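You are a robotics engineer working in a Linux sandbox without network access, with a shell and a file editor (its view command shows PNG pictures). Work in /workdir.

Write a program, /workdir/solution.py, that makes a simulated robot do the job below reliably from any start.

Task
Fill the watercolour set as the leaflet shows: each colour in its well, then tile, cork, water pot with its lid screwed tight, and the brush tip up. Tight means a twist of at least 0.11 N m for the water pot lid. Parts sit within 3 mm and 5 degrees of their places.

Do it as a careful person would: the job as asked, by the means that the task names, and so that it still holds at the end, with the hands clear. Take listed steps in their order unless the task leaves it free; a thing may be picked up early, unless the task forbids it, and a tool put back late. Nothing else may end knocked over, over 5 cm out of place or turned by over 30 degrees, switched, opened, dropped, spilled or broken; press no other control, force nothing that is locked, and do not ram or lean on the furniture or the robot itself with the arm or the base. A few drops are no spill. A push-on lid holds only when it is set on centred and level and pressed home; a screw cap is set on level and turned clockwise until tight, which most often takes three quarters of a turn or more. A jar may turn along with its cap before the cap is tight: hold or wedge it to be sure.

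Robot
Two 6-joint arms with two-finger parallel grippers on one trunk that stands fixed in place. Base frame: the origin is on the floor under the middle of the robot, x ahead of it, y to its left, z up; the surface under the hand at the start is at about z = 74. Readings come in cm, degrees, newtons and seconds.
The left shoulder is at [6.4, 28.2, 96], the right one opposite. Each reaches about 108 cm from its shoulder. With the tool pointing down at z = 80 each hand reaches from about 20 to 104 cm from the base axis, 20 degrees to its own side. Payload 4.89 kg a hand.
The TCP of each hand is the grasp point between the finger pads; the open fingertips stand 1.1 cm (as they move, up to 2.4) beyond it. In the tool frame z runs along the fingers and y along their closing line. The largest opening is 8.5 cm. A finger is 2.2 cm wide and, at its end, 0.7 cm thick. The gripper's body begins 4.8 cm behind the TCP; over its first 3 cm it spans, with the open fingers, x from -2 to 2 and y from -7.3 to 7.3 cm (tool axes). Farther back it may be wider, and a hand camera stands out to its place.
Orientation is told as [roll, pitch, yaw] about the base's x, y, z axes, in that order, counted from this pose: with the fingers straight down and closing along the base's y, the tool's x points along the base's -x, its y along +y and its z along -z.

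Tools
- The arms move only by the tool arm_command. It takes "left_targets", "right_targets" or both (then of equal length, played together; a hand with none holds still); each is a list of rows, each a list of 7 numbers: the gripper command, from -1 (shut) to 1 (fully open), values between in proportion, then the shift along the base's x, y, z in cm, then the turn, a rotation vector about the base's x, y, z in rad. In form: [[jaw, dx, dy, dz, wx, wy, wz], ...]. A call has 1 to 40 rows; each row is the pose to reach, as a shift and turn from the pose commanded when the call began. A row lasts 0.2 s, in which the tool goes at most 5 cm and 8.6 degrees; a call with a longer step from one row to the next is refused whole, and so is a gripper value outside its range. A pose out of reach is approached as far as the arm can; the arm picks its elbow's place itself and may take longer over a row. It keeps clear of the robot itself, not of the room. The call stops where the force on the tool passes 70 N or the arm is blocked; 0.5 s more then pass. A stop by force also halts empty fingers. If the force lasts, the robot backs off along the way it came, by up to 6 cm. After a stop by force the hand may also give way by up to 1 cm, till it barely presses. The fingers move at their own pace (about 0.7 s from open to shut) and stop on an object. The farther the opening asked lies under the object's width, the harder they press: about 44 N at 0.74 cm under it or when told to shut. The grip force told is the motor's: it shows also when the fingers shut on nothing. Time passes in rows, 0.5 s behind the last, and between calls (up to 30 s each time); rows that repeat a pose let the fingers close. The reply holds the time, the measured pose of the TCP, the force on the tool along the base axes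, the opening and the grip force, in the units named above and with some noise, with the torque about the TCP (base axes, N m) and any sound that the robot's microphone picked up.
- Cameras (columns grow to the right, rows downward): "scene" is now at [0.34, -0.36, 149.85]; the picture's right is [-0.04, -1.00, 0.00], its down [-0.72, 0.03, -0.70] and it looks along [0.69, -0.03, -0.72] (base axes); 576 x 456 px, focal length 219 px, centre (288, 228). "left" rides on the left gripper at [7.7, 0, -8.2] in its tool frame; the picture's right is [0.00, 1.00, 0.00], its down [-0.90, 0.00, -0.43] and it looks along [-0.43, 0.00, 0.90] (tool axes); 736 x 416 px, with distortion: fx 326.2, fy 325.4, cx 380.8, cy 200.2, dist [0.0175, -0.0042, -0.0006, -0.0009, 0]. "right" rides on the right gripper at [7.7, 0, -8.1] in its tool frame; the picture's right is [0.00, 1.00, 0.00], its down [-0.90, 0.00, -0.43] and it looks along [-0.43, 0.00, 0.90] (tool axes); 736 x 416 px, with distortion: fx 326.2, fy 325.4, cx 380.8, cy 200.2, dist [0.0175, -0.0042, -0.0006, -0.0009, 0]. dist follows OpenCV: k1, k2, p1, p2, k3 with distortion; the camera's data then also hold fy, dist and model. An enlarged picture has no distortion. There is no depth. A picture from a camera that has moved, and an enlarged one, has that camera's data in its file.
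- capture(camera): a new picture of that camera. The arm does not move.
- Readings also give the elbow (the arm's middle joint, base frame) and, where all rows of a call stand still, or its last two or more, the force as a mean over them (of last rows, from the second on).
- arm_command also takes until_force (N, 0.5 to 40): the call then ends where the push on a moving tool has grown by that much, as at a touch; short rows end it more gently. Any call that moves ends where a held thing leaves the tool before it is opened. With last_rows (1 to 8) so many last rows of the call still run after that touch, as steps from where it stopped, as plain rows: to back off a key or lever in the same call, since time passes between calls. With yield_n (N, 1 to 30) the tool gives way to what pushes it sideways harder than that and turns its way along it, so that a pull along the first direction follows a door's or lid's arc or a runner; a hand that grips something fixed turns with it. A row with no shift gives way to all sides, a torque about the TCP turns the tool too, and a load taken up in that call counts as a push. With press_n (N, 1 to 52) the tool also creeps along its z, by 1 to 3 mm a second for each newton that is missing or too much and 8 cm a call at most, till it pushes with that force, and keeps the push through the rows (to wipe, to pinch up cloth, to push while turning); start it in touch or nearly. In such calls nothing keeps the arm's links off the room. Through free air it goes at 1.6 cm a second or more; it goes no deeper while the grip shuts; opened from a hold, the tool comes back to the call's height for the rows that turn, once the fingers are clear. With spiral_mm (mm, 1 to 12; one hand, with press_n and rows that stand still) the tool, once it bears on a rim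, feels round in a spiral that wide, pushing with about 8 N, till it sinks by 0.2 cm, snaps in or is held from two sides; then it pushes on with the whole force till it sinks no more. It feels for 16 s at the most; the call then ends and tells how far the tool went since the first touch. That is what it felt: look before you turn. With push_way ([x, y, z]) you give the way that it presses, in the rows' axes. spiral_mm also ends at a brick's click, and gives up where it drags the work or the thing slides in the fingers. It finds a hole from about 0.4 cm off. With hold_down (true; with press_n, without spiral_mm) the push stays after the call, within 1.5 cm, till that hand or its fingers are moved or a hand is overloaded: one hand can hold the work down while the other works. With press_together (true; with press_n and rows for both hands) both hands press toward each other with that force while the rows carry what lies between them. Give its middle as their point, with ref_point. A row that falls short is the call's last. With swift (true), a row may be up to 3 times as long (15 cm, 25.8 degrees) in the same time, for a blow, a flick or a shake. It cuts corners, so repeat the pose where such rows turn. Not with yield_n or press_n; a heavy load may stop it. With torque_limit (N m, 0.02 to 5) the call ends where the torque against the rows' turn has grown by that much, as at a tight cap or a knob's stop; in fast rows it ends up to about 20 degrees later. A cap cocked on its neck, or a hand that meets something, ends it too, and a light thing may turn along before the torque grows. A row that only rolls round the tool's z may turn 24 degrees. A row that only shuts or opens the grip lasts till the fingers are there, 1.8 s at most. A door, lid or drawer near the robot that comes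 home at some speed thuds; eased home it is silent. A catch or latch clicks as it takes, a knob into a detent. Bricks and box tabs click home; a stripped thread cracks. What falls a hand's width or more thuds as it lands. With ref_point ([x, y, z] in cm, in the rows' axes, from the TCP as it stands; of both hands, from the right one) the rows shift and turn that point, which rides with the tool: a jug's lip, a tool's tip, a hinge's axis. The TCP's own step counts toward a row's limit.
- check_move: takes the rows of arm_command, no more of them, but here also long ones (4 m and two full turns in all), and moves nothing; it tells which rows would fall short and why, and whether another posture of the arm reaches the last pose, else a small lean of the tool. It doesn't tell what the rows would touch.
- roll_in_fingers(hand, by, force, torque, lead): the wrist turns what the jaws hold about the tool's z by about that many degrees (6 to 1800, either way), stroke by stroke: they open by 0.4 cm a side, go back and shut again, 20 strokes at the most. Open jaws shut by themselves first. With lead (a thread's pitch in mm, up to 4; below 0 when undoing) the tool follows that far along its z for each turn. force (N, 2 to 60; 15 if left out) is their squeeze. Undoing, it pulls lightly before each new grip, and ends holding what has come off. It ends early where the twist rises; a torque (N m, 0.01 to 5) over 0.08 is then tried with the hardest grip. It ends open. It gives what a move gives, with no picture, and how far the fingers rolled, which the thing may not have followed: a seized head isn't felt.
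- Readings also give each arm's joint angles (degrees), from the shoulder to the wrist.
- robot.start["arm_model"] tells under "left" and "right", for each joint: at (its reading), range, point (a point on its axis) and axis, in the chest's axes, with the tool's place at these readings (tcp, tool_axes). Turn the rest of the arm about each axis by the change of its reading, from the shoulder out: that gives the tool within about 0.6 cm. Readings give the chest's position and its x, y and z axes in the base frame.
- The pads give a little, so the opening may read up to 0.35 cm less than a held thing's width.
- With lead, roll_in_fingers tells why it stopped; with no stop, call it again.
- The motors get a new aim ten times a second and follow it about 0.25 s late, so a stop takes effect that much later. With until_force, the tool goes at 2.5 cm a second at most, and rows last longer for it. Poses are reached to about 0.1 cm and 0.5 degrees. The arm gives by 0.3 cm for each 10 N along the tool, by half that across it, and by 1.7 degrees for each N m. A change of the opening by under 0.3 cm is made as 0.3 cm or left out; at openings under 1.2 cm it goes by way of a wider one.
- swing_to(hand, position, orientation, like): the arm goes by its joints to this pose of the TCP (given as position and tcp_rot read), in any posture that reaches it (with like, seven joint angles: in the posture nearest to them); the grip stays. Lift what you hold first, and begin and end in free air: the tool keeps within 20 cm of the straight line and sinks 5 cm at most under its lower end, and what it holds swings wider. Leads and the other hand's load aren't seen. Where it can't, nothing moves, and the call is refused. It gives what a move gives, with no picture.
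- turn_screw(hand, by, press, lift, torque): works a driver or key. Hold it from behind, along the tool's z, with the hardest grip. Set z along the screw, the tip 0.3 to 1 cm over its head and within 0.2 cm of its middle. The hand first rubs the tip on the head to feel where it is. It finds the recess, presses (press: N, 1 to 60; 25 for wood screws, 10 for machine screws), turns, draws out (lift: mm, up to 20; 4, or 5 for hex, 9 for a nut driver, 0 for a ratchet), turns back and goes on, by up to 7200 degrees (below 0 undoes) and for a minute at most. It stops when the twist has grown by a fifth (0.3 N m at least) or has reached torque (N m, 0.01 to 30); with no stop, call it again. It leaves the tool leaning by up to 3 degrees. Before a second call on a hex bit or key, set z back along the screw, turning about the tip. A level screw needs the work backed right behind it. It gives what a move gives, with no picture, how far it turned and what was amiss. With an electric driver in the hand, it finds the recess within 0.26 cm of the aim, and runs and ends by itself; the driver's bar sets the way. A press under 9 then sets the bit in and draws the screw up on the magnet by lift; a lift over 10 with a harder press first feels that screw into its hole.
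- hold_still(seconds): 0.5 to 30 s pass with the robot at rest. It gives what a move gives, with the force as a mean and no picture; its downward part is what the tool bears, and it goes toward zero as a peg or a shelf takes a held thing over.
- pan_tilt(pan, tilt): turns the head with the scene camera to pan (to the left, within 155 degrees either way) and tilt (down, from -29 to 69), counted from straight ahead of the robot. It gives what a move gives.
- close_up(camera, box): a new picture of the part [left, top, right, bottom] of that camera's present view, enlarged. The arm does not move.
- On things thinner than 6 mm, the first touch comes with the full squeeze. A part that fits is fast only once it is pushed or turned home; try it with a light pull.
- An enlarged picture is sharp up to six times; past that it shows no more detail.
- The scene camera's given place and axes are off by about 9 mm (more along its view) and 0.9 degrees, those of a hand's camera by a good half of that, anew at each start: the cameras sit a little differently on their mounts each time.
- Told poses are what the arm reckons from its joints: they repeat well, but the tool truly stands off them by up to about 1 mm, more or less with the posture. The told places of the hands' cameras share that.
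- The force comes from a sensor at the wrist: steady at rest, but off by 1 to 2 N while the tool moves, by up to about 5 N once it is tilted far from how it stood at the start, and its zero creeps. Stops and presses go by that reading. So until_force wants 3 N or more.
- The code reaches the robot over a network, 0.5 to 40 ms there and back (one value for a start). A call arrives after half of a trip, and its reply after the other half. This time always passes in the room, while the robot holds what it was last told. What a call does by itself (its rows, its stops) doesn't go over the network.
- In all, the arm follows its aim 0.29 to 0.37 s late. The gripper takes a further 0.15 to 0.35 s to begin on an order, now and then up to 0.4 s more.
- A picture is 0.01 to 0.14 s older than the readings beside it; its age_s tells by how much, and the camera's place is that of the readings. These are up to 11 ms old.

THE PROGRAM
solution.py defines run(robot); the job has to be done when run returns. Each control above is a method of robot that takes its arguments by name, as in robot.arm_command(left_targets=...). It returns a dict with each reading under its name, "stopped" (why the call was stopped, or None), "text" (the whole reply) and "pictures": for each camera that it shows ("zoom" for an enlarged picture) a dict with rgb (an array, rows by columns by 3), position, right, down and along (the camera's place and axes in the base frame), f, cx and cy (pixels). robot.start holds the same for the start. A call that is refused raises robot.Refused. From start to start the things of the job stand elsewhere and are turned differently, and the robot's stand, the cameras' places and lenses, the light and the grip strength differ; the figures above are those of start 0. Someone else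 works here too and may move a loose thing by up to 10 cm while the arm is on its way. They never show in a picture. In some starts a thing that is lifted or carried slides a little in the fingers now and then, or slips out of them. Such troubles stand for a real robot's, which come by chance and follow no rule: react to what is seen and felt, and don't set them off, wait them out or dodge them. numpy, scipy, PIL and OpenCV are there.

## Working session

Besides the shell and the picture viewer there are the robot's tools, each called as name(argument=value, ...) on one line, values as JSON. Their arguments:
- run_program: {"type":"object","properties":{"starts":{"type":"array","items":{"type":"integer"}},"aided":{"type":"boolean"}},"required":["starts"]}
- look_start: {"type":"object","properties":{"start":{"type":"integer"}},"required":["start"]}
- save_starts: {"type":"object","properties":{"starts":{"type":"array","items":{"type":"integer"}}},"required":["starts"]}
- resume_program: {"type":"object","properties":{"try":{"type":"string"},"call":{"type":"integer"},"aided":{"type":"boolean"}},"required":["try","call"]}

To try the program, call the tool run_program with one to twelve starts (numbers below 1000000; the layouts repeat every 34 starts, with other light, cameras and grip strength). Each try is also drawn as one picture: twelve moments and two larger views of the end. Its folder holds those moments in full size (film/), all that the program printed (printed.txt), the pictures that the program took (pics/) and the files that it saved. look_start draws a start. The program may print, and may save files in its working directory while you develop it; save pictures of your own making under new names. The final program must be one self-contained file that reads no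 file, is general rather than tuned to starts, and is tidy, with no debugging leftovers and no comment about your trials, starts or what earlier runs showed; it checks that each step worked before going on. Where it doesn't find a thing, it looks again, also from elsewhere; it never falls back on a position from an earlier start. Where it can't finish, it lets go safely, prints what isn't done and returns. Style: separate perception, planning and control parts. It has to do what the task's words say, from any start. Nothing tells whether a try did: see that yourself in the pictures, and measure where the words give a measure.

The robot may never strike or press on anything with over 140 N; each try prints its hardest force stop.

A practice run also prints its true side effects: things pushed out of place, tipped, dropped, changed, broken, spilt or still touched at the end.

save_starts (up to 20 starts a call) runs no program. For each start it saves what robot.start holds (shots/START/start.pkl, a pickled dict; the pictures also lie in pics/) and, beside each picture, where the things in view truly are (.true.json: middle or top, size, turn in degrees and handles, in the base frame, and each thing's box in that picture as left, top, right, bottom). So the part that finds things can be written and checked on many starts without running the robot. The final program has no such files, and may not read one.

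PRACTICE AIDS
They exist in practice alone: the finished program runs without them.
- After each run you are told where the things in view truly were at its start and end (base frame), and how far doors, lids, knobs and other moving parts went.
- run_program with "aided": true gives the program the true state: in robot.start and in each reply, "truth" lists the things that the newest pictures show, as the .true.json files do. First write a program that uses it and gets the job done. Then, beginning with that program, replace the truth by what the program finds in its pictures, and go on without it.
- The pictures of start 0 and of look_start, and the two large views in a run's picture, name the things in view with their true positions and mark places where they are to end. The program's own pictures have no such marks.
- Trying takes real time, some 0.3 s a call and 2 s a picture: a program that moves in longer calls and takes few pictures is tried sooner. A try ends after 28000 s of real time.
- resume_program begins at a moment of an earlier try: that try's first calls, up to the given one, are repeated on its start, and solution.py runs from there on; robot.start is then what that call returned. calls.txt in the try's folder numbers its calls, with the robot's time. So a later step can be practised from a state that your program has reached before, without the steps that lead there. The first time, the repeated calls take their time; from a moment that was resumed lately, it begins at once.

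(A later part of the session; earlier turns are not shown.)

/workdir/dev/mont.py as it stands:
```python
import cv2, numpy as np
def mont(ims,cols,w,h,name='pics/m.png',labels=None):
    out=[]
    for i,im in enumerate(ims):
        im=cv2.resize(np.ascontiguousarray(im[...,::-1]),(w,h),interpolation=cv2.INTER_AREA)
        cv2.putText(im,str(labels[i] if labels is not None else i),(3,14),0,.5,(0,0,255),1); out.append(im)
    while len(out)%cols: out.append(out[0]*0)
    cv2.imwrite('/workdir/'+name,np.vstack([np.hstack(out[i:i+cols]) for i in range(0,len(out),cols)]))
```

```bash
cd /workdir && cat src/f_plan.py
```

```text
def fingertip(opening):
    """How far the fingertips stand beyond the TCP; they swing forward as they close."""
    return np.sqrt(5.75 ** 2 - (opening / 2 - 0.57) ** 2) - 3.3


def finger_screens(opening, margin):
    """Boxes in the tool frame that cover the fingers as the cameras see them."""
    tip, half = fingertip(opening), opening / 2
    return [box for sign in (-1, 1) for box in (
        Box.between((-1.25, sign * (half - margin), tip + 0.15), (1.25, sign * (half + 1.55), tip - 4)),
        Box.between((-2.0, sign * (half - 0.3), tip - 3.9), (2.0, sign * (half + 3.5), -9)))]


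@functools.lru_cache(maxsize=256)
def hand_spheres(opening):
    """Spheres (x, y, z, radius) in the tool frame that cover the gripper, with room to spare away from the fingers."""
    tip, half = fingertip(opening), opening / 2
    spheres = []
    for sign in (-1, 1):
        for x, back in itertools.product((-1.05, -0.5, 0, 0.5, 1.05), (0, 0.6, 1.3, 2.2, 3.2)):
            thickness = 0.75 if back < 0.5 or abs(x) > 1 else 1.3
            spheres += [(x, sign * half, tip - back, 0.05), (x, sign * (half + thickness), tip - back, 0.05)]
        knuckle = np.linspace((half + 2.3, tip - 4.6), (5.8 + 0.2 * half, -7 - 0.35 * half), 4)
        spheres += [(x, sign * y, z, 1.2) for x in (-1.1, 1.1) for y, z in knuckle]
        spheres += [(0, sign * 2.3, z, 2.5) for z in (-6.8, -9)] + [(-4.3, sign, z, 2.0) for z in (-9, -11)]
    spheres += [(0, 0, z, 4.4) for z in (-13, -16.5, -20)] + [(8.4, 0, -9.6, 2.6), (5.3, 0, -11, 1.6)]
    return np.array(spheres)


def load_spheres(shape, in_hand):
    """Spheres in the tool frame on the outline of a held part."""
    grid = np.array(list(itertools.product(np.linspace(-1, 1, 3), np.linspace(-1, 1, 3), np.linspace(-1, 1, 5))))
    points = carry(in_hand @ shape.body.pose, grid * shape.body.half)
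    return np.column_stack([points, np.zeros(len(points))])


class Obstacles:
    """Many boxes, for quick tests of clearance."""

    def __init__(self, boxes):
        self.centres = np.array([box.pose[:3, 3] for box in boxes])
        self.axes = np.array([box.pose[:3, :3] for box in boxes])
        self.halves = np.array([box.half for box in boxes])

    def clearance(self, spheres):
        excess = np.abs((spheres[None, :, :3] - self.centres[:, None]) @ self.axes) - self.halves[:, None]
        distance = np.sqrt((np.maximum(excess, 0) ** 2).sum(axis=2)) + np.minimum(excess.max(axis=2), 0)
        return (distance - spheres[:, 3]).min()


class Grip:
    """A way to hold a part: the tool's pose in the part's frame, the width between the pads, and how awkward it is."""

    def __init__(self, tips, closing, approach, width, cost=0.0):
        rotation = np.column_stack([np.cross(closing, approach), closing, approach])
        self.pose = pose_of(tips - approach * fingertip(width), rotation)
        self.width, self.cost = width, cost


def block_grip(shape, closing, approach, floors, slide=0.0):
    """A grip over a part's middle whose fingertips stay above floors, given as (normal, height over that face)."""
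    across = np.cross(closing, approach)
    tips = shape.body.pose[:3, 3] + slide * across
    for normal, height in floors:
        level = shape.body.pose[:3, 3] @ normal - np.abs(normal) @ shape.body.half + height + 1.05 * abs(across @ normal)
        tips = tips + normal * (level - tips @ normal)
    return Grip(tips, closing, approach, np.abs(closing) @ shape.size, cost=2 * abs(slide))


def seating_grips(shape):
    """Grips with which a part can be put into its place."""
    if shape is BRUSH:
        for angle, depth in itertools.product((45, 52, 38), (0.9, 0.4, -0.25)):
            approach = turn(Y, angle) @ -Z
            yield Grip(Z * 3.6 + approach * depth, Y, approach, shape.size[0], cost=3 * (0.9 - depth))
        return
    heights = {LID: (LID_GRIP_HEIGHT,), POT: (1.1, 2.0), CORK: (0.9, 1.4)}.get(shape, (0.45, 0.8))
    for closing, height in itertools.product((Y, X) if shape.folds == 2 else (Y,), heights):
        for pitch in (0,) if shape is LID else (0, 8, -8, 16, -16):
            if np.abs(closing) @ shape.size < 7:
                grip = block_grip(shape, closing, turn(closing, pitch) @ -Z, [(Z, height)])
                grip.cost = abs(pitch) / 6 + 0.5 * (closing is X) + 1.5 * (height > heights[0])
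                yield grip


def moving_grips(shape, up, new_up):
    """Grips for moving a part that lies with one axis up to where it lies with another."""
    if shape is BRUSH:
        yield from seating_grips(shape)
    elif up @ new_up < 0.5:
        closing = np.cross(up, new_up)
        for angle in (45, 38, 52) if np.abs(closing) @ shape.size < 7 else ():
            yield block_grip(shape, closing, turn(closing, angle) @ -up, [(up, 0.25), (new_up, 0.25)])
    else:
        height = max(0.4, np.abs(up) @ shape.size - (2.0 if shape is POT else 0.9))
        closings = [sign * axis for axis in (X, Y, Z) for sign in (1, -1) if abs(axis @ up) < 0.5]
        for closing, pitch, slide in itertools.product(closings, (0, 12, -12, 24, -24, 36, -36), (0, 0.7, -0.7)):
            if np.abs(closing) @ shape.size < 7 and (closing is closings[0] or shape.folds == 2 or abs(up[2]) < 0.5):
                yield block_grip(shape, closing, turn(closing, pitch) @ -up, [(up, height * np.cos(np.radians(pitch)) ** 2)], slide)


def fingers_first(name, grip_pose, width):
    """How far over its seat a part still is when the fingertips are about to meet the holder."""
    lowest = carry(grip_pose, [(x, 0, fingertip(width)) for x in (-1.05, 1.05)])[:, 2].min()
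    return 0.0 if name == "lid" else float(np.clip(depth_of(name) + 0.12 - lowest, 0, 0.5))


def up_axis(pose):
    """The axis of a part that points upward most."""
    index = np.abs(pose[2, :3]).argmax()
    return np.eye(3)[index] * np.sign(pose[2, index])


class Transfer:
    """One arm's move of a part: the grip, how far the jaws open for it, and where to (None for the part's place)."""

    def __init__(self, side, tool, grip, opening, cost, stop=None):
        self.side, self.tool, self.grip, self.opening, self.cost, self.stop = side, tool, grip, opening, cost, stop


class Planner:
    """Chooses viewpoints, grips, stops on the table and paths."""

    def __init__(self, linkages, cameras, place):
        self.linkages, self.cameras, self.place = linkages, cameras, place

    def clearance(self, side, tool, spheres, obstacles):
        moved = np.column_stack([carry(tool, spheres[:, :3]), spheres[:, 3]])
        return obstacles.clearance(np.vstack([moved, self.linkages[side].wrist_spheres(tool)]))

    def strain(self, side, tool, openings, obstacles):
        """The cost of working at a tool pose, coming along the tool and leaving upward; infinite if it can't be done."""
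        linkage = self.linkages[side]
        backed = tool @ pose_of(-Z * STAND_OFF)
        slack = min(linkage.slack(pose) for pose in (tool, backed, shifted(tool, 6 * Z)))
        if slack < 0.8 or tool[2, 2] > -0.45:
            return np.inf
        clearance = np.inf
        for pose, opening in [(tool, opening) for opening in openings] + [(backed, openings[0])]:
            clearance = min(clearance, self.clearance(side, pose, hand_spheres(opening), obstacles))
            if clearance < 0:
                return np.inf
        return angle_between(tool[:3, 2], -Z) / 12 + abs(linkage.spin(tool)) / 60 + 2 / slack + 4 * max(0, 0.3 - clearance)

    def best_tool(self, side, poses, grip_pose, openings, obstacles, shunned=()):
        """The least strain, with its tool pose, of a grip on any of several poses of a part."""
        options = []
        for tool in (pose @ grip_pose for pose in poses):
            failures = sum(distance < 1.5 and angle < 25 for distance, angle in (gap_between(tool, bad) for bad in shunned))
            options.append((self.strain(side, tool, openings, obstacles) + 4 * failures, tool))
        return min(options, key=lambda option: option[0], default=(np.inf, None))

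    def pickup(self, side, shape, pose, grip, obstacles, shunned=()):
        """The best way for one arm to take a part with a grip, or None."""
        poses = likenesses(shape, pose)
        if shape is BRUSH:
            poses = [like for like in poses if abs((like @ grip.pose)[2, 1]) < 0.55]
        elif up_axis(pose)[2] == 0:
            poses = [pose]
        for room, extra in ((1.8, 0.0), (1.1, 1.0), (0.7, 3.0)):
            opening = min(grip.width + room, MAX_OPENING)
            cost, tool = self.best_tool(side, poses, grip.pose, (opening, grip.width), obstacles, shunned)
            if np.isfinite(cost):
                return Transfer(side, tool, grip, opening, cost + extra + grip.cost)
        return None

    def seatings(self, name, obstacles, preferred=None):
        """Each arm and grip with which the named part can be put into its place, with the cost, cheapest first."""
        shape, found = SHAPES[name], []
        seats = likenesses(shape, self.place.seat(name))
        for side, grip in itertools.product(self.linkages, seating_grips(shape)):
            raised = [shifted(seat, fingers_first(name, grip.pose, grip.width) * Z) for seat in seats]
            cost, _ = self.best_tool(side, raised, grip.pose, (grip.width + RELEASE,), obstacles)
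            if np.isfinite(cost):
                found.append((cost + 0.8 * (side != preferred), side, grip))
        return sorted(found, key=lambda seating: seating[0] + seating[2].cost)

    def direct(self, shape, pose, seatings, obstacles, shunned=()):
        """The cheapest transfer straight from a pose into the place, or None."""
        best = None
        for cost, side, grip in seatings if shape is BRUSH or pose[2, 2] > 0.75 else ():
            if best and cost + grip.cost > best.cost:
                break
            transfer = self.pickup(side, shape, pose, grip, obstacles, shunned)
            if transfer:
                transfer.cost += cost
                best = transfer if not best or transfer.cost < best.cost else best
        return best

    def stops(self, shape, up, near, obstacles_above):
        """Poses in which a part can be set down with an axis up on free, flat ground; the nearest first."""
        board, spots = self.place.board, []
        for x, y in itertools.product(np.arange(-34, 11, 4.0), np.arange(-36, 37, 4.0)):
            point = carry(board, (x, y, 0))
            room = np.linalg.norm(shape.size) / 2 + 1.0
            if abs(x + BOARD_SIZE[0] / 2) > room and abs(y) + room < BOARD_SIZE[1] / 2:
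                point[2] = board[2, 3] if x > -BOARD_SIZE[0] / 2 else self.place.table_height
                free = obstacles_above.clearance(np.array([[*point[:2], point[2] + 1.0, room]]))
                if free > 2.0:
                    spots.append((np.linalg.norm(point - near) + 3 * max(0, 6 - free), point))
        for _, point in sorted(spots, key=lambda spot: spot[0])[:60]:
            for angle in (0, 90, 180, 270, 45, 135, 225, 315):
                rotation = turn(Z, heading(board) + angle) @ align(up, Z)
                middle = point + Z * sag_of(shape, rotation)
                yield pose_of(middle - rotation @ shape.body.pose[:3, 3], rotation)

    def ways_up(self, shape, pose):
        """The axes that a part may have up at its next stop, on its way to standing upright."""
        up = up_axis(pose)
        if shape is BRUSH:
            return [X, -X]
        return [Y, -Y] if up[2] < 0 else [Z]

    def transfer(self, thing, name, preferred):
        """The next move of a part: into its place if one arm can do that, else to a stop that brings it nearer."""
        obstacles = Obstacles(self.place.obstacles(without=thing))
        seatings = self.seatings(name, obstacles, preferred)
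        direct = self.direct(thing.shape, thing.pose, seatings, obstacles, thing.shunned)
        if direct or not seatings:
            return direct
        pickups = []
        for up in self.ways_up(thing.shape, thing.pose):
            for side, grip in itertools.product(self.linkages, moving_grips(thing.shape, up_axis(thing.pose), up)):
                pickup = self.pickup(side, thing.shape, thing.pose, grip, obstacles, thing.shunned)
                if pickup:
                    pickups.append((pickup, up))
        best = None
        for side in self.linkages:
            own = sorted((pair for pair in pickups if pair[0].side == side), key=lambda pair: pair[0].cost)
            for pickup, up in own[:4]:
                cost, pickup.stop = self.stop_for(thing, name, side, pickup.grip.pose, pickup.grip.width, [up], seatings)
                pickup.cost += cost
                if pickup.stop is not None and (best is None or pickup.cost < best.cost):
                    best = pickup
                if cost < 100:
                    break
        return best

    def stop_for(self, thing, name, side, grip_pose, width, ups, seatings=None):
        """The cost and pose of the best stop for a part held with a grip; one that leads straight on is preferred."""
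        shape = thing.shape
        boxes = self.place.obstacles(without=thing)
        obstacles = Obstacles(boxes)
        standing = Obstacles([box for box in boxes if box.corners()[:, 2].max() > self.place.board[2, 3] + 0.2])
        seatings = self.seatings(name, obstacles) if seatings is None else seatings
        near = (self.place.seat(name)[:3, 3] + thing.pose[:3, 3]) / 2
        options = []
        for up in ups:
            good = 0
            for stop in self.stops(shape, up, near, standing):
                cost = self.strain(side, stop @ grip_pose, (width + 1.2,), obstacles)
                if np.isfinite(cost):
                    onward = self.direct(shape, stop, seatings[:6], obstacles)
                    options.append((cost + (onward.cost if onward else 100) + np.linalg.norm(stop[:3, 3] - near) / 15, stop))
                    good += bool(onward) or (up[2] == 0 and shape is not BRUSH)
                    if good >= 12:
                        break
        return min(options, key=lambda option: option[0], default=(np.inf, None))

    def resting_stop(self, load, tool):
        """Where a held part can be set down as it is held, or None."""
        up = up_axis(tool @ load.in_hand)
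        ups = [X, -X] if load.shape is BRUSH else [Z] if up[2] > 0 else [Z, up]
        return self.stop_for(load.thing, load.name, load.side, inverse(load.in_hand), load.width, ups)[1]

    def seat_for(self, load):
        """Which of the like poses of its place suits a held part, as a turn in the place's frame; None if none does."""
        obstacles = Obstacles([box.grown(-0.15) for box in self.place.obstacles(without=load.thing)])
        seat = self.place.seat(load.name)
        seats = likenesses(load.shape, seat)
        if load.shape is LID:
            seats = [like for like in seats if self.linkages[load.side].spin(load.tool_for(like)) < 30 - LID_STROKE]
        raised = [shifted(like, fingers_first(load.name, inverse(load.in_hand), load.width) * Z) for like in seats]
        cost, tool = self.best_tool(load.side, raised, inverse(load.in_hand), (load.width + RELEASE,), obstacles)
        return pose_of(rotation=seat[:3, :3].T @ (tool @ load.in_hand)[:3, :3]) if np.isfinite(cost) else None

    def nearest_arm(self, thing):
        """The arm that reaches a thing most easily, and a tool pose over it."""
        tool = pose_of(thing.pose[:3, 3], TOOL_DOWN)
        return max(self.linkages, key=lambda side: self.linkages[side].slack(tool)), tool

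    def viewpoint(self, side, target, distance, direction, yaw):
        """The tool pose from which the hand camera sees a target from a direction, clear of the fingers."""
        camera = self.cameras[side]
        sight = camera[:3, :3] @ unit((0, -0.17, 1))
        rotation = turn(Z, yaw) @ TOOL_DOWN
        rotation = align(rotation @ sight, -direction) @ rotation
        return pose_of(target + distance * direction - rotation @ camera[:3, 3], rotation)

    def viewpoints(self, side, target, distances, leans, yaws):
        """All the viewpoints on a target that an arm can take, each with its direction and its strain."""
        obstacles, spheres = Obstacles(self.place.obstacles()), hand_spheres(MAX_OPENING)
        linkage, found = self.linkages[side], []
        for distance, lean, azimuth, yaw in itertools.product(distances, leans, range(0, 360, 30), yaws):
            direction = turn(Z, azimuth) @ turn(Y, lean) @ Z
            tool = self.viewpoint(side, target, distance, direction, yaw)
            tilt = angle_between(tool[:3, 2], -Z)
            if tilt < 50 and linkage.slack(tool) > 1.5 and self.clearance(side, tool, spheres, obstacles) > 1.5:
                found.append((tool, direction, tilt / 20 + abs(linkage.spin(tool)) / 90 + (distance - distances[0]) / 8))
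        return found

    def calibration_views(self, side, count=5):
        """Viewpoints on the holder that differ as much as they can in the hand's orientation."""
        options = self.viewpoints(side, self.place.holder[:3, 3], (30, 38), (10, 24, 38), (-100, -50, 0, 50, 100))

        def unlike(first, second):
            return gap_between(first, second)[1] + 2.5 * angle_between(first[2, :3], second[2, :3])

        chosen = [min(options, key=lambda option: option[2])[0]] if options else []
        while chosen and len(chosen) < count:
            chosen.append(max(options, key=lambda option: min(unlike(option[0], tool) for tool in chosen) - 10 * option[2])[0])
        return sorted(chosen, key=self.linkages[side].spin)

    def inspection_views(self, side, thing, tool):
        """Two viewpoints on a part from different directions, not far from the tool pose that will take it."""
        middle, yaw = middle_of(thing.shape, thing.pose), heading(tool) - 180
        yaws = (0, -40, 40) if tool[2, 2] > -0.8 else (yaw, (yaw + 180) % 360 / 2 - 90, 0)
        options = self.viewpoints(side, middle, (21, 28), (15, 28, 42), np.add(yaws, 50 * thing.doubts * (-1) ** thing.doubts))
        top = thing.pose[:3, 2]
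        lying = abs(top[2]) < 0.6 and thing.shape is not BRUSH

        def cost(pair):
            (_, first, first_strain), (_, second, second_strain) = pair
            if lying:
                sight = 12 * max(0, 0.4 - first @ top) + 12 * max(0, 0.4 + second @ top)
            else:
                sight = sum(max(0, angle_between(way, Z if top[2] < 0.6 else top) - 35) / 10 for way in (first, second))
            return first_strain + second_strain + sight + max(0, 40 - angle_between(first, second)) / 4

        options = sorted(options, key=lambda option: option[2])[:70]
        pair = min(itertools.permutations(options, 2), key=cost, default=())
        return sorted((option[0] for option in pair), key=lambda view: -gap_between(view, tool)[1])

    def path(self, side, start, goal, spheres, without=None):
        """Corner poses from start to goal: up, across at the lowest safe height, and down. None if there is none."""
        linkage, obstacles = self.linkages[side], Obstacles(self.place.obstacles(without))
        far = np.linalg.norm((goal - start)[:2, 3]) > 5

        def raised(pose, level):
            lowest = (carry(pose, spheres[:, :3])[:, 2] - spheres[:, 3]).min()
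            return shifted(pose, Z * max(0.0, level - lowest))

        first = self.place.board[2, 3] + (POT.height + 0.8 if far else 1.0)
        for pull, rise in itertools.product((0, 12), (0, 1.2, 2.5, 4, 6, 9, 13, 18)):
            corners = [raised(start, first + rise), raised(goal, first + rise)]
            if pull:
                halfway = linkage.between(*corners, 0.5)
                inward = unit((linkage.base - halfway[:3, 3]) * (1, 1, 0))
                corners.insert(1, raised(shifted(halfway, pull * inward), first + rise))
            poses = corners[:1] + [pose for leg in zip(corners, corners[1:]) for pose in linkage.steps(*leg, 2.0)]
            if all(linkage.slack(pose, spare=3) > 0.2 and self.clearance(side, pose, spheres, obstacles) > 0.6 for pose in poses):
                return corners + [goal]
        return None
```

```bash
cd /workdir && sed -n 1,300p src/h_job.py
```

```text
# --------------------------------------------------------------------------------------
# Control: the job, step by step
# --------------------------------------------------------------------------------------

class Load:
    """A part in a hand, with its pose in the tool frame."""

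    def __init__(self, side, thing, name, in_hand, width):
        self.side, self.thing, self.name, self.in_hand, self.width = side, thing, name, in_hand, width
        self.shape = thing.shape

    def tool_for(self, pose):
        return pose @ inverse(self.in_hand)


class Job:
    """Runs the leaflet's steps. One arm works at a time; the other waits at the side."""

    def __init__(self, robot):
        self.rig = Rig(robot)
        self.place = self.planner = self.load = self.working = None

    # Moving about

    def parking_pose(self, side):
        outward = self.rig.linkages[side].outward
        return pose_of((36, 54 * outward, 108), turn(Z, 20 * outward) @ TOOL_DOWN)

    def park(self):
        side = self.working
        if side:
            try:
                self.travel(side, self.parking_pose(side))
            except Setback:
                self.rig.lift(side, 12)
                self.rig.move(side, [self.parking_pose(side)], stride=3.0)
            self.working = None

    def travel(self, side, goal, opening=None):
        """Takes a hand, with what it holds, to a pose."""
        if self.working != side:
            self.park()
        self.working = side
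        rig, load = self.rig, self.load
        if load:
            spheres = np.vstack([hand_spheres(load.width), load_spheres(load.shape, load.in_hand)])
        else:
            spheres = hand_spheres(max(rig.opening(side), opening or 0))
        corners = self.planner.path(side, rig.aims[side], goal, spheres, load and load.thing)
        if corners is None:
            raise Setback("there is no free path")
        stopped = rig.move(side, corners, opening, 3.5 if load else 4.5)
        if stopped or gap_between(rig.tool(side), goal)[0] > 0.6:
            raise Setback(f"the hand didn't arrive ({stopped})")

    # Getting to know the workplace

    def start(self):
        rig = self.rig
        for side in SIDES:
            rig.move(side, [self.parking_pose(side)])
        self.working = None
        self.place = Workplace(*self.find_set())
        self.planner = Planner(rig.linkages, rig.cameras, self.place)
        rig.face(self.place.board[:3, 3] - 10 * X)
        overview = self.overview()
        self.calibrate(overview)
        self.take_stock(overview)
        self.sweep(lambda: not self.place.missing())

    def find_set(self):
        """Rough poses of the board and the holder; the head looks round till it sees them."""
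        for azimuth in (0, -35, 35, -70, 70):
            centre = turn(Z, azimuth) @ (72, 0, TABLE_HEIGHT + BOARD_SIZE[2] + HOLDER_SIZE[2])
            self.rig.face(centre)
            view = self.rig.panorama(Box(pose_of(centre, turn(Z, azimuth)), (33, 66, 0)).corners(), 650)
            holder = find_slab(view, HOLDER, centre, (28, 45), range(0, 360, 3))
            under = holder.pose[:3, 3] - Z * HOLDER_SIZE[2]
            board = find_slab(view, BOARD, under, (12, 28), np.arange(-45, 45, 1.5) + azimuth)
            note("find_set", holder.support, board.support)
            if holder.support > 0.6 and board.support > 0.4:
                return board.pose, holder.pose
        raise Setback("the holder isn't in sight")

    def overview(self):
        area = Box.between((-40, -52, 0), (26, 52, 2)).moved(self.place.board)
        return self.rig.panorama(area.corners(), 1250)

    def calibrate(self, overview):
        """Finds how the cameras sit on their mounts, from views of the holder."""
        rig, place = self.rig, self.place
        views = [overview]
        for side in SIDES:
            for tool in self.planner.calibration_views(side):
                self.travel(side, tool)
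                views.append(rig.look_at(side, HOLDER.body.moved(place.holder).grown(-2 * (X + Y)), most=1.5))
        seen = []
        for view in views:
            rough = find_slab(view, HOLDER, place.holder[:3, 3], (13, 13), heading(place.holder) + np.arange(-45, 46, 3))
            seen.append((view, fit_pose(HOLDER, rough.pose, [view], 0.15, leeway(2.0, 3.0))))
        note("calibration", [round(fit.support, 2) for _, fit in seen])
        seen = [(view, fit) for view, fit in seen if fit.support > 0.6]
        if {view.camera for view, _ in seen} != set(rig.mounts):
            raise Setback("a camera doesn't show the holder")
        holder, mounts = calibrate(*zip(*seen), levelled(seen[-1][1].pose))
        rig.mounts.update(mounts)
        place.move_holder(holder)
        overview.pose = overview.told @ rig.mounts["scene"]
        level = holder[2, 3] - HOLDER_SIZE[2]
        board = find_slab(overview, BOARD, np.r_[place.board[:2, 3], level], (4, 4), heading(place.board) + np.arange(-3, 4)).pose
        place.board = pose_of(overview.at_height(overview.project(board[:3, 3]), level), turn(Z, heading(board)))
        note("holder", holder[:3, 3], heading(holder), "board", place.board[:3, 3], heading(place.board))

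    def take_stock(self, view):
        """Brings the list of things up to date from an overview."""
        place = self.place
        place.clutter = find_clutter(view, place.board)
        for thing in list(place.things):
            fit = fit_pose(thing.shape, thing.pose, [view], 0.3, leeway(0.15, 1.5, rise=0.08), place.screens_around(thing))
            if fit.supports and fit.support < (0.4 if thing.seated_as else 0.55):
                note("gone", thing, thing.seated_as, fit.support)
                if thing.seated_as:
                    thing.seated_as = None
                else:
                    place.things.remove(thing)
        self.add_sightings(view)

    def add_sightings(self, view):
        place = self.place
        shapes = [shape for shape in KINDS if place.wanted(shape)]
        for sighting in detect(view, shapes, place.ground):
            if sighting.support > 0.62 and not any(overlap(sighting, thing) for thing in place.things):
                thing = Thing(sighting.shape, sighting.pose, sighting.support)
                if thing.shape is PAN:
                    thing.note_paint(paint_of(view, thing.pose), close=False)
                place.things.append(thing)
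                note("seen", thing, sighting.support, paint_of(view, thing.pose) if thing.shape is PAN else "")

    def survey(self):
        """Looks over the whole workplace again, with the arms out of the way."""
        self.park()
        view = self.overview()
        self.refind_holder(view)
        self.take_stock(view)

    def refind_holder(self, view):
        """Follows the holder if a picture shows that it has been moved."""
        place = self.place
        slab, level = place.filled_holder(), place.holder[2, 3]
        here = fit_pose(slab, place.holder, [view], 0.3, leeway(0.3, 0.2, spin=1.0, rise=0.05))
        if here.support < 0.7:
            rough = find_slab(view, slab, place.holder[:3, 3], (14, 14), heading(place.holder) + np.arange(-60, 61, 3))
            guess = pose_of(np.r_[rough.pose[:2, 3], level], turn(Z, heading(rough.pose)))
            there = fit_pose(slab, guess, [view], 0.7, leeway(1.0, 0.2, spin=3.0, rise=0.05))
            note("refind holder", here.support, there.support, there.pose[:3, 3])
            here = there if there.support > here.support + 0.1 else here
        if here.support > 0.55 and max(gap_between(here.pose, place.holder)) > 0.3:
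            place.move_holder(here.pose)

    def sweep(self, found):
        """Looks from above with the hands' cameras, first at what the head can't see, till `found` says so."""
        for x, y in ((10, 0), (10, 19), (10, 38), (-8, 38), (-8, 19), (-8, 0), (-8, -19), (10, -19), (10, -38), (-8, -38),
                     (-26, -38), (-26, -19), (-26, 0), (-26, 19), (-26, 38)):
            if found():
                return
            point = carry(self.place.board, (x, y, 0))
            options = [(strain + 1.5 * (side != self.working), side, tool) for side in SIDES
                       for tool, _, strain in self.planner.viewpoints(side, point, (32,), (12, 28), (-30, 0, 30))]
            if options:
                _, side, tool = min(options, key=lambda option: option[0])
                self.travel(side, tool, MAX_OPENING)
                self.add_sightings(self.rig.look_at(side, Box(pose_of(point), (11, 16, 1))))

    def search(self, name):
        self.survey()
        self.sweep(lambda: self.place.named(name))
        if not self.place.named(name):
            for thing in self.place.things:
                thing.doubts = min(thing.doubts, 1)
            raise Setback("the part isn't in sight")

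    # Taking a part

    def inspect(self, thing, side, tool):
        """Measures a part from two directions; tells the pictures that it used."""
        views = []
        for viewpoint in self.planner.inspection_views(side, thing, tool):
            self.travel(side, viewpoint, MAX_OPENING)
            views.append(self.rig.look_at(side, thing.shape.body.moved(thing.pose).grown(2.2), most=3.0))
        fit = measure_part(thing.shape, thing.pose, views, self.place.ground, self.place.screens_around(thing))
        note("inspect", thing, fit.supports, Thing(thing.shape, fit.pose, 0))
        if len(fit.supports) < 2 or min(fit.supports) < 0.45 or fit.support < 0.6:
            thing.doubts += 1
            raise Setback("the part isn't where it was seen")
        thing.pose = fit.pose
        if thing.shape is PAN:
            for view in views:
                thing.note_paint(paint_of(view, thing.pose), close=True)
            note("colours", [paint_of(view, thing.pose) for view in views], list(PAINTS)[thing.misfits().argmin()], np.sort(thing.misfits())[:2])
        return views

    def grasp(self, thing, name, transfer, views):
        """Closes the fingers on a part, after a last look from just above it."""
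        rig, side, shape, grip = self.rig, transfer.side, thing.shape, transfer.grip
        self.travel(side, transfer.tool @ pose_of(-Z * STAND_OFF), transfer.opening)
        view = rig.look_at(side, shape.body.moved(thing.pose).grown(1.0), most=2.0)
        screens = self.place.screens_around(thing)
        views = [other for other in views if other.camera == side] + [view]
        fit = fit_pose(shape, thing.pose, views, 0.2, leeway(0.1, 0.5), screens)
        last = fit_pose(shape, fit.pose, [view], 0.2, leeway(0.1, 0.2, spin=1.0, rise=0.02), screens)
        note("last look", fit.supports, last.support, step_between(thing.pose, last.pose))
        if last.support < 0.5:
            raise Setback("the part isn't where it was measured")
        tool = nearest_likeness(shape, last.pose, thing.pose) @ inverse(thing.pose) @ transfer.tool
        thing.pose = tool @ inverse(grip.pose)
        if rig.move(side, [tool @ pose_of(-Z * (STAND_OFF - 0.5)), tool], stride=0.5, until_force=6.0):
            thing.shunned.append(tool)
            raise Setback("a finger touched something on the way down")
        rig.set_jaws(side, grip.width - SQUEEZE)
        note("gripped", rig.opening(side), grip.width, rig.readings[side + "_grasp_force"], step_between(tool, rig.tool(side)))
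        if not rig.holds(side, grip.width):
            rig.set_jaws(side, transfer.opening)
            thing.shunned.append(tool)
            raise Setback("the fingers didn't close on the part")
        in_hand = inverse(rig.tool(side)) @ thing.pose
        in_hand[1, 3] -= middle_of(shape, in_hand)[1]
        self.load = Load(side, thing, name, in_hand, grip.width)
        rig.held_width[side] = grip.width

    def check_hold(self):
        if not self.rig.holds(self.load.side, self.load.width):
            raise Setback("the part has slipped out")

    def measure_load(self, view):
        """Finds how the part sits in the fingers."""
        self.check_hold()
        load, tool = self.load, self.rig.tool_in(view)
        fit = fit_in_hand(load.shape, tool, load.in_hand, view, [HOLDER.body.moved(self.place.holder).grown(-0.05)])
        note("in hand", fit.supports, step_between(load.in_hand, inverse(tool) @ fit.pose))
        if fit.support < 0.4:
            raise Setback("the part doesn't show in the fingers")
        load.in_hand = nearest_likeness(load.shape, inverse(tool) @ fit.pose, load.in_hand)
        load.thing.pose = tool @ load.in_hand

    # Putting a part down

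    def let_go(self, room):
        """Opens the fingers and draws the hand back."""
        rig, load = self.rig, self.load
        load.thing.pose = rig.tool(load.side) @ load.in_hand
        rig.set_jaws(load.side, load.width + room)
        self.load, rig.held_width[load.side] = None, None
        rig.draw_back(load.side, STAND_OFF)

    def set_down(self, stop):
        """Sets the held part down on flat ground."""
        rig, load = self.rig, self.load
        self.travel(load.side, load.tool_for(shifted(stop, 1.5 * Z)))
        self.measure_load(rig.look(load.side))
        way = [load.tool_for(shifted(stop, height * Z)) for height in (0.6, -0.3)]
        rig.move(load.side, way, stride=0.2, settle=1, until_force=4.0)
        self.let_go(1.2)
        load.thing.pose = stop

    def put_aside(self):
        """Sets the held part down on free ground, or failing that on whatever is under it."""
        rig, load = self.rig, self.load
        try:
            rig.lift(load.side, 1.5)
            stop = self.planner.resting_stop(load, rig.tool(load.side))
            if stop is not None:
                self.set_down(stop)
        except Setback as setback:
            print(f"{load.name}: {setback}")
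        if self.load and rig.holds(load.side, load.width):
            rig.move(load.side, [shifted(rig.aims[load.side], -15 * Z)], stride=0.4, until_force=4.0)
            self.let_go(1.2)

    # Putting a part into its place

    def measure_holder(self, view):
        place = self.place
        screens = [box.grown(0.25) for thing in place.things for box in thing.boxes()
                   if np.linalg.norm(thing.pose[:3, 3] - place.holder[:3, 3]) < 28]
        fit = fit_pose(HOLDER, place.holder, [view], 0.3, leeway(0.3, 0.15, spin=1.0, rise=0.05), screens)
        note("holder", fit.supports, step_between(place.holder, fit.pose))
        if fit.support < 0.5:
            raise Setback("the holder isn't where it was")
        place.move_holder(fit.pose)

    def sight(self):
        """Measures the held part and its place in one picture."""
        load, place = self.load, self.place
        view = self.rig.look(load.side)
        self.measure_load(view)
        self.measure_holder(view)
        if load.name == "lid":
            pot = place.seated("pot")
            screens = [box.grown(0.15) for box in load.thing.boxes()] + place.screens_around(pot)
```

```bash
cd /workdir && sed -n 300,540p src/h_job.py; cat dev/build.py; ls dev; cat dev/harness.py 2>/dev/null
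```

```text
            screens = [box.grown(0.15) for box in load.thing.boxes()] + place.screens_around(pot)
            fit = fit_pose(POT, pot.pose, [view], 0.15, leeway(0.1, 0.2, spin=1.0, rise=0.02), screens)
            note("pot", fit.supports, step_between(pot.pose, fit.pose))
            if fit.support < 0.4:
                raise Setback("the pot isn't where it was")
            pot.pose = fit.pose

    def tool_over_seat(self, spin, height):
        return self.load.tool_for(shifted(self.place.seat(self.load.name) @ spin, height * Z))

    def line_up(self, spin, height):
        """Holds the part at a height over its seat, till a picture shows it in line."""
        rig, side = self.rig, self.load.side
        for _ in range(4):
            goal = self.tool_over_seat(spin, height)
            if gap_between(rig.tool(side), goal)[0] > 4.0 or rig.move(side, [goal], stride=0.6):
                raise Setback("the part can't be lined up")
            self.sight()
            distance, angle = gap_between(goal, self.tool_over_seat(spin, height))
            if distance < 0.12 and angle < 1.5:
                return

    def lower(self, spin, depth):
        """Lowers the part by touch, feeling for the opening if it meets the rim; tells whether it went in."""
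        rig, side = self.rig, self.load.side
        seated = self.tool_over_seat(spin, 0)

        def on_rim():
            return rig.tool(side)[2, 3] - seated[2, 3] > depth - min(0.4 * depth, 0.5)

        rig.move(side, [shifted(seated, (depth + 0.25) * Z), shifted(seated, -0.3 * Z)], stride=0.12, settle=1, until_force=4.0)
        note("down", rig.force(side), step_between(seated, rig.tool(side)))
        self.check_hold()
        if on_rim():
            rig.move(side, [], settle=5, press_n=8.0, spiral_mm=3.0, push_way=[0.0, 0.0, -1.0])
            note("spiral", rig.force(side), step_between(seated, rig.tool(side)))
            self.check_hold()
        return not on_rim()

    def insert(self):
        """Puts the held part into its place."""
        rig, load = self.rig, self.load
        spin = self.planner.seat_for(load)
        if spin is None:
            raise Setback("the grip doesn't suit the place")
        depth = depth_of(load.name)
        self.travel(load.side, self.tool_over_seat(spin, depth + 1.8))
        self.sight()
        for _ in range(3):
            self.line_up(spin, depth + 0.45)
            if self.lower(spin, depth):
                return
            rig.lift(load.side, 0.6)
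            self.sight()
        raise Setback("the part doesn't go into its place")

    def check_seat(self, thing, name, side):
        """Looks whether a part that was let go of sits in its place."""
        place = self.place
        self.measure_holder(self.rig.look(side))
        seat = nearest_likeness(thing.shape, place.seat(name), thing.pose)
        view = self.rig.look_at(side, thing.shape.body.moved(seat).grown(1.0), most=2.0)
        screens = place.screens_around(thing)
        held = fit_pose(thing.shape, seat, [view], 0.2, leeway(0.1, 0.3, spin=1.5, rise=0.03), screens)
        free = fit_pose(thing.shape, seat, [view], 0.5, leeway(0.4, 8.0), screens)
        fit = free if free.support > held.support + 0.1 else held
        thing.pose = nearest_likeness(thing.shape, fit.pose, seat)
        note("seated", name, held.support, free.support, step_between(seat, held.pose), step_between(seat, free.pose))
        if fit.support < 0.55 or not place.sits(thing, name):
            raise Setback("the part doesn't sit in its place")
        thing.seated_as = name

    # The lid

    def turn_lid(self, degrees, pace, **options):
        """Turns the tool clockwise about the pot's axis."""
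        side, centre = self.load.side, pose_of(self.place.seat("lid")[:3, 3])
        count = max(1, int(abs(degrees) / pace))
        turns = [centre @ pose_of(rotation=turn(Z, -degrees * (index + 1) / count)) @ inverse(centre) for index in range(count)]
        return self.rig.follow(side, [motion @ self.rig.aims[side] for motion in turns + turns[-1:]], **options)

    def regrip_lid(self):
        """Opens the fingers, turns the wrist back and takes the lid again, centred and at the same height."""
        rig, load = self.rig, self.load
        side, linkage = load.side, rig.linkages[load.side]
        lid = rig.tool(side) @ load.in_hand
        position = lid[:3, 3] + Z * (LID_GRIP_HEIGHT + 0.1 + fingertip(load.width))
        rig.set_jaws(side, load.width + 1.2)
        rig.move(side, [linkage.with_spin(position, -Z, -LID_STROKE)])
        rig.set_jaws(side, load.width - SQUEEZE)
        self.check_hold()
        load.in_hand = inverse(rig.tool(side)) @ lid

    def tighten(self, zero):
        """Turns the lid on a degree at a time; tells whether it comes to bear the twist."""
        side = self.load.side
        for _ in range(12):
            self.turn_lid(1.0, 1.0, press_n=LID_PRESS)
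            note("twist", self.rig.twist(side) - zero, self.rig.tool(side))
            if self.rig.twist(side) - zero > 1.5 * LID_TWIST:
                self.rig.call("hold_still", seconds=0.5)
                note("held twist", self.rig.twist(side) - zero)
                if self.rig.twist(side) - zero > 1.35 * LID_TWIST:
                    return True
        return False

    def screw_lid(self):
        """Turns the lid clockwise under a light push, stroke by stroke, till it is tight."""
        rig, side = self.rig, self.load.side
        zero = rig.twist(side)
        for _ in range(24):
            room = LID_STROKE - rig.linkages[side].spin(rig.tool(side))
            if room < 20:
                self.regrip_lid()
                zero = rig.twist(side)
            elif self.turn_lid(min(room - 12, 115), 3.0, press_n=LID_PRESS, torque_limit=0.8 * LID_TWIST) and self.tighten(zero):
                return
            note("stroke", rig.tool(side), rig.force(side), rig.twist(side) - zero)
            self.check_hold()
        raise Setback("the lid doesn't get tight")

    def cap(self):
        """Sets the held lid level on the pot's neck."""
        rig, load = self.rig, self.load
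        spin = self.planner.seat_for(load)
        if spin is None:
            raise Setback("the grip doesn't suit the place")
        depth = depth_of("lid")
        self.travel(load.side, self.tool_over_seat(spin, depth + 1.8))
        self.sight()
        self.line_up(spin, depth + 0.45)
        seated = self.tool_over_seat(spin, 0)
        rig.move(load.side, [shifted(seated, (depth + 0.25) * Z), seated], stride=0.12, settle=1, until_force=4.0)
        note("down", rig.force(load.side), step_between(seated, rig.tool(load.side)))
        self.check_hold()
        if rig.tool(load.side)[2, 3] - seated[2, 3] > depth - 0.3:
            raise Setback("the lid doesn't go over the neck")

    # The whole job

    def advance(self, name):
        """Brings the named part one move nearer to its place."""
        place, planner = self.place, self.planner
        thing = place.named(name)
        if thing is None:
            self.search(name)
            return
        transfer = planner.transfer(thing, name, self.working)
        side, tool = (transfer.side, transfer.tool) if transfer else planner.nearest_arm(thing)
        views = self.inspect(thing, side, tool)
        if place.named(name) is not thing:
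            return
        if name != "lid" and place.sits(thing, name):
            thing.seated_as = name
            return
        transfer = planner.transfer(thing, name, side)
        if transfer is None:
            raise Setback("no grip on the part is free")
        note("transfer", name, transfer.side, transfer.cost, transfer.opening, transfer.grip.width, transfer.tool, transfer.stop)
        on_pot = name == "lid" and gap_between(thing.pose, place.seat(name))[0] < 0.7
        self.grasp(thing, name, transfer, views)
        if not on_pot:
            if self.rig.lift(transfer.side, 1.5):
                raise Setback("the part didn't come up")
            self.measure_load(self.rig.look(transfer.side))
        if transfer.stop is not None:
            self.set_down(transfer.stop)
            return
        if name == "lid":
            if not on_pot:
                self.cap()
            self.screw_lid()
        else:
            self.insert()
        self.let_go(RELEASE)
        self.check_seat(thing, name, transfer.side)

    def clear_hands(self):
        """Sets down what is still held and draws the hand back."""
        rig, load = self.rig, self.load
        if load and rig.holds(load.side, load.width):
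            if load.name == "lid" and gap_between(rig.tool(load.side) @ load.in_hand, self.place.seat("lid"))[0] < 0.6:
                self.let_go(1.2)
            else:
                self.put_aside()
        if self.load:
            self.place.things.remove(load.thing)
            self.load, rig.held_width[load.side] = None, None
            rig.set_jaws(load.side, load.width + RELEASE)
        if self.working:
            rig.draw_back(self.working, 2.0)

    def persist(self, name):
        """Works on one part till it sits in its place or the attempts are used up."""
        for _ in range(ATTEMPTS):
            if self.place.seated(name) or (name == "lid" and not self.place.seated("pot")):
                return
            try:
                self.advance(name)
            except Setback as setback:
                print(f"{name}: {setback}; looking again")
                self.clear_hands()
                self.survey()

    def undone(self):
        return [name for name in STEPS if not (self.place and self.place.seated(name))]

    def fill(self):
        for attempt in range(3):
            try:
                self.start()
                break
            except Setback as setback:
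                print(f"{setback}; starting again")
        else:
            return
        for _ in range(3):
            for name in self.undone():
                self.persist(name)
            self.survey()
            if not self.undone():
                return


def run(robot):
    job = Job(robot)
    try:
        job.fill()
    except Setback as setback:
        print(f"Giving up: {setback}")
        job.clear_hands()
        job.park()
    print("Not done: " + ", ".join(job.undone()) if job.undone() else "The set is filled.")
import sys,glob,re
src=''.join(open(f).read()+('\n' if not f.endswith('h_job.py') else '') for f in sorted(glob.glob('/workdir/src/*.py')))
if 'final' in sys.argv:
    src=re.sub(r'^ *note\(.*\)\n','',src,flags=re.M)
else:
    src+=''.join(open(f).read() for f in sys.argv[1:])+open('/workdir/dev/harness.py').read()
open('/workdir/solution.py','w').write(src)
build.py
cam0.py
ed.py
gather.py
harness.py
kin0.py
lib0.py
m0.pkl
mont.py
n.sh
p.py
replay.py
run1.py
stats.py
t1.py
t10.py
t11.py
t2.py
t3.py
t4.py
t5.py
t6.py
t7.py
t8.py
t9.py
x1.py
x2.py

# ---- development harness (not part of the final program) ----
import pickle, time, traceback
_LOG = dict(calls=[], notes=[])
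_OUT = []
_KIND = {id(v): k for k, v in dict(pan=PAN, tile=TILE, cork=CORK, pot=POT, lid=LID, brush=BRUSH).items()}
def _fmt(a):
    if isinstance(a, Thing):
        m = middle_of(a.shape, a.pose)
        return f"{_KIND[id(a.shape)]}({m[0]:.2f},{m[1]:.2f},{m[2]:.2f} h{heading(a.pose):.0f} t{angle_between(a.pose[:3,2],Z):.0f})"
    if isinstance(a, np.ndarray):
        if a.shape == (4, 4):
            return f"<{a[0,3]:.1f},{a[1,3]:.1f},{a[2,3]:.1f} h{heading(a):.0f} z{a[:3,2].round(2).tolist()}>"
        if a.shape == (6,):
            return "[" + " ".join(f"{x*10:.1f}" for x in a[:3]) + "mm " + " ".join(f"{x:.1f}" for x in np.degrees(a[3:])) + "d]"
        return "[" + " ".join(f"{x:.2f}" for x in a.ravel()) + "]"
    if isinstance(a, (list, tuple)):
        return "[" + " ".join(_fmt(x) for x in a) + "]"
    if isinstance(a, (float, np.floating)):
        return f"{a:.2f}"
    return str(a)
def note(*args):
    line = f"{len(_LOG['calls'])}: " + " ".join(_fmt(a) for a in args)
    _OUT.append(line)
    if globals().get("ECHO"): _print(line)
_print = print
def print(*args):
    note("PRINT", *args); _print(*args)
class _Recorder:
    def __init__(self, robot):
        self._r = robot; self.Refused = robot.Refused; self.start = robot.start
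        _LOG['start'] = self._strip(robot.start)
    def _strip(self, reply):
        out = {k: v for k, v in reply.items() if k != 'pictures'}
        out['pictures'] = {c: {k: v for k, v in p.items() if k != 'rgb'} for c, p in reply.get('pictures', {}).items()}
        return out
    def __getattr__(self, name):
        def call(**kw):
            try:
                reply = getattr(self._r, name)(**kw)
            except self._r.Refused as e:
                _LOG['calls'].append((name, kw, str(e))); note("REFUSED", name, e); raise
            _LOG['calls'].append((name, kw, self._strip(reply)))
            extra = [l for l in reply['text'].split('\n') if not any(l.startswith(p) for p in ('clock', 'left_', 'right_', 'chest', 'head', 'left joints', 'right joints'))]
            if name not in ('capture', 'close_up') and extra: note("  text", name, " | ".join(extra))
            return reply
        return call
_run = run
def run(robot):
    t = time.time()
    try:
        (globals().get("experiment") or _run)(_Recorder(robot))
    except Exception:
        note(traceback.format_exc()); _print(traceback.format_exc()[-600:])
    finally:
        _print("real", round(time.time() - t), "cpu", round(time.process_time()))
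        pickle.dump(_LOG, open("log.pkl", "wb")); open("notes.txt", "w").write("\n".join(_OUT) + "\n")
```

```bash
cd /workdir; cat dev/n.sh dev/p.py dev/replay.py dev/t10.py dev/t11.py; ls runs | tail; ls runs/010_start42 | head
```

```text
#!/bin/bash
# n.sh RUN from to [pattern to drop]
f=$(ls -d /workdir/runs/$1*/notes.txt)
awk -F: -v a=${2:-0} -v b=${3:-99999} '$1+0>=a && $1+0<=b' $f | grep -v "text arm_command stopped in row.*force on the tool changed" | grep -Ev "${4:-XXXX}" | sed 's/; the commanded pose.*//; s/; looking again//' | cut -c1-${W:-170}
import sys; sys.path.insert(0,'/workdir/dev')
from replay import *
F=Fake('/workdir/runs/'+sys.argv[1]); ns=list(map(int,sys.argv[2:]))
ims=[]
for n in ns:
    while not (isinstance(F.log['calls'][n-1][2],dict) and F.log['calls'][n-1][2]['pictures']): n-=1
    im=F.image(n); cv2.putText(im,str(n),(5,40),0,.8,(0,255,0),2); ims.append(im)
c=1 if len(ims)==1 else 2 if len(ims)<=4 else 3
mont(ims,c,*((736,416) if c<3 else (520,294)))
"""load(run): a fake robot that replays a logged try. python dev/replay.py runs/NNN replays with the present src."""
import sys,glob,pickle,cv2,numpy as np
sys.path.insert(0,'/workdir/dev')
from mont import *
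def source(ns):
    for f in sorted(glob.glob('/workdir/src/*.py'))+['/workdir/dev/harness.py']: exec(compile(open(f).read(),f,'exec'),ns)
class End(BaseException): pass
class Fake:
    class Refused(Exception): pass
    def __init__(s,run,until=10**9):
        run=glob.glob(f'/workdir/runs/{int(run):03d}_*')[0] if str(run).isdigit() else run
        s.log=pickle.load(open(run+'/log.pkl','rb')); s.until=until
        files=sorted((f for f in glob.glob(run+'/pics/*.png') if not f.split('/')[-1].startswith('000')),key=lambda f:int(f.split('/')[-1].split('_')[0]))
        n=sum(len(c[2]['pictures']) for c in s.log['calls'] if isinstance(c[2],dict)); files=files[len(files)-n:] if len(files)>n else files
        s.files={}
        for i,(name,kw,r) in enumerate(s.log['calls']):
            for c in (r['pictures'] if isinstance(r,dict) else ()): s.files[i,c]=files.pop(0) if files else None
        s.start=s.log['start']; s.n=0
        for c,p in s.start['pictures'].items(): p['rgb']=cv2.imread(f'{run}/pics/000_{c}.png')[...,::-1].copy()
    def reply(s,i):
        r=dict(s.log['calls'][i][2]); r['pictures']={c:dict(p,rgb=cv2.imread(s.files[i,c])[...,::-1].copy()) for c,p in r['pictures'].items()}
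        return r
    def image(s,n):
        "picture of call number n (1-based)"
        return list(s.reply(n-1)['pictures'].values())[0]['rgb']
    def __getattr__(s,name):
        def call(**kw):
            if s.n>=min(s.until,len(s.log['calls'])): raise End('end')
            nm,k,r=s.log['calls'][s.n]
            if nm!=name: raise End(f'diverged at {s.n+1}: {name} for {nm}')
            s.n+=1
            if isinstance(r,str): raise s.Refused(r)
            return s.reply(s.n-1)
        return call
if __name__=='__main__':
    ns={'ECHO':True}; source(ns)
    try: ns['_run'](ns['_Recorder'](Fake(sys.argv[1],int(sys.argv[2]) if len(sys.argv)>2 else 10**9)))
    except End as e: print(e)
import sys; sys.path.insert(0,'/workdir/dev')
from replay import *
ns={'ECHO':False}; source(ns)
rec=[]
of=ns['fit_pose']
def spy(shape,guess,views,*a,**k):
    f=of(shape,guess,views,*a,**k); rec.append((len(ns['_LOG']['calls']),shape,f,views,a,k)); return f
ns['fit_pose']=spy
try: ns['_run'](ns['_Recorder'](Fake(sys.argv[1],int(sys.argv[2]))))
except End as e: print(e)
globals().update({k:v for k,v in ns.items() if k not in('print','run')})
print('\n'.join(l for l in _OUT if 'seen' not in l and 'text' not in l))
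def draw(v,shape,pose,screens=(),k=2):
    im=cv2.resize((255*v.image).astype(np.uint8),None,fx=k,fy=k,interpolation=cv2.INTER_CUBIC)
    for p in v.project(v.edges_of(shape,pose,screens).points): cv2.circle(im,(int((p[0]+.5)*k),int((p[1]+.5)*k)),2,(0,255,0),-1)
    return im
ims=[]
for n in map(int,sys.argv[3:]):
    r=[r for r in rec if r[0]==n and r[1] is not HOLDER][-1]; ims.append(draw(r[3][-1],r[1],r[2].pose))
mont(ims,1,1472,832)
import sys; sys.path.insert(0,'/workdir/dev')
from replay import *
ns={'ECHO':False}; source(ns)
F=Fake(7); J=ns['Job'](ns['_Recorder'](F)); J.start()
globals().update({k:v for k,v in ns.items() if k not in('print','run')})
rig=J.rig
def at(n):
    r=F.reply(n-1); k=n-1
    while 'left_position' not in F.log['calls'][k][2]: k-=1
    rig.readings=F.log['calls'][k][2]; cam=F.log['calls'][n-1][1]['camera']; rig.held_width={s:None for s in SIDES}; rig.held_width[cam]=2.6
    return rig.view(list(r['pictures'].values())[0],cam)
for first,pitch,ns_ in ((60,0,(63,66,69,72)),(88,8,(91,94,97,100,110,123,139)),(169,0,(172,175)),(191,0,(194,197,200,203,206,209))):
  for n in ns_:
    out=[]
    for m in (n-1,n):
        v=at(m); tool=rig.tool_in(v)
        g=[g for g in seating_grips(PAN) if g.width<3 and abs(abs(g.cost*8)-pitch)<1]
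        best=None
        for gg in g:
          for sp in ((0.5,.08,.5,.7,10,.7),(0.3,.08,.02,.7,.2,.7)):
            spreads=np.r_[sp[:3],np.radians(sp[3:])]; axes=np.kron(np.eye(2),tool[:3,:3]); prior=axes@np.diag(spreads**-2.)@axes.T
            f=fit_pose(PAN,tool@inverse(gg.pose),[v],.25,prior)
            if f.support>.6: out.append(f"{f.support:.2f}"+_fmt(step_between(inverse(gg.pose),inverse(tool)@f.pose)))
    print(n,' '.join(out))
003_start0
004_start0
005_start0
006_start0
007_start0
008_start0
009_start0
010_start34
010_start42
calls.txt
film
film.png
log.pkl
notes.txt
pics
printed.txt
solution.py
```

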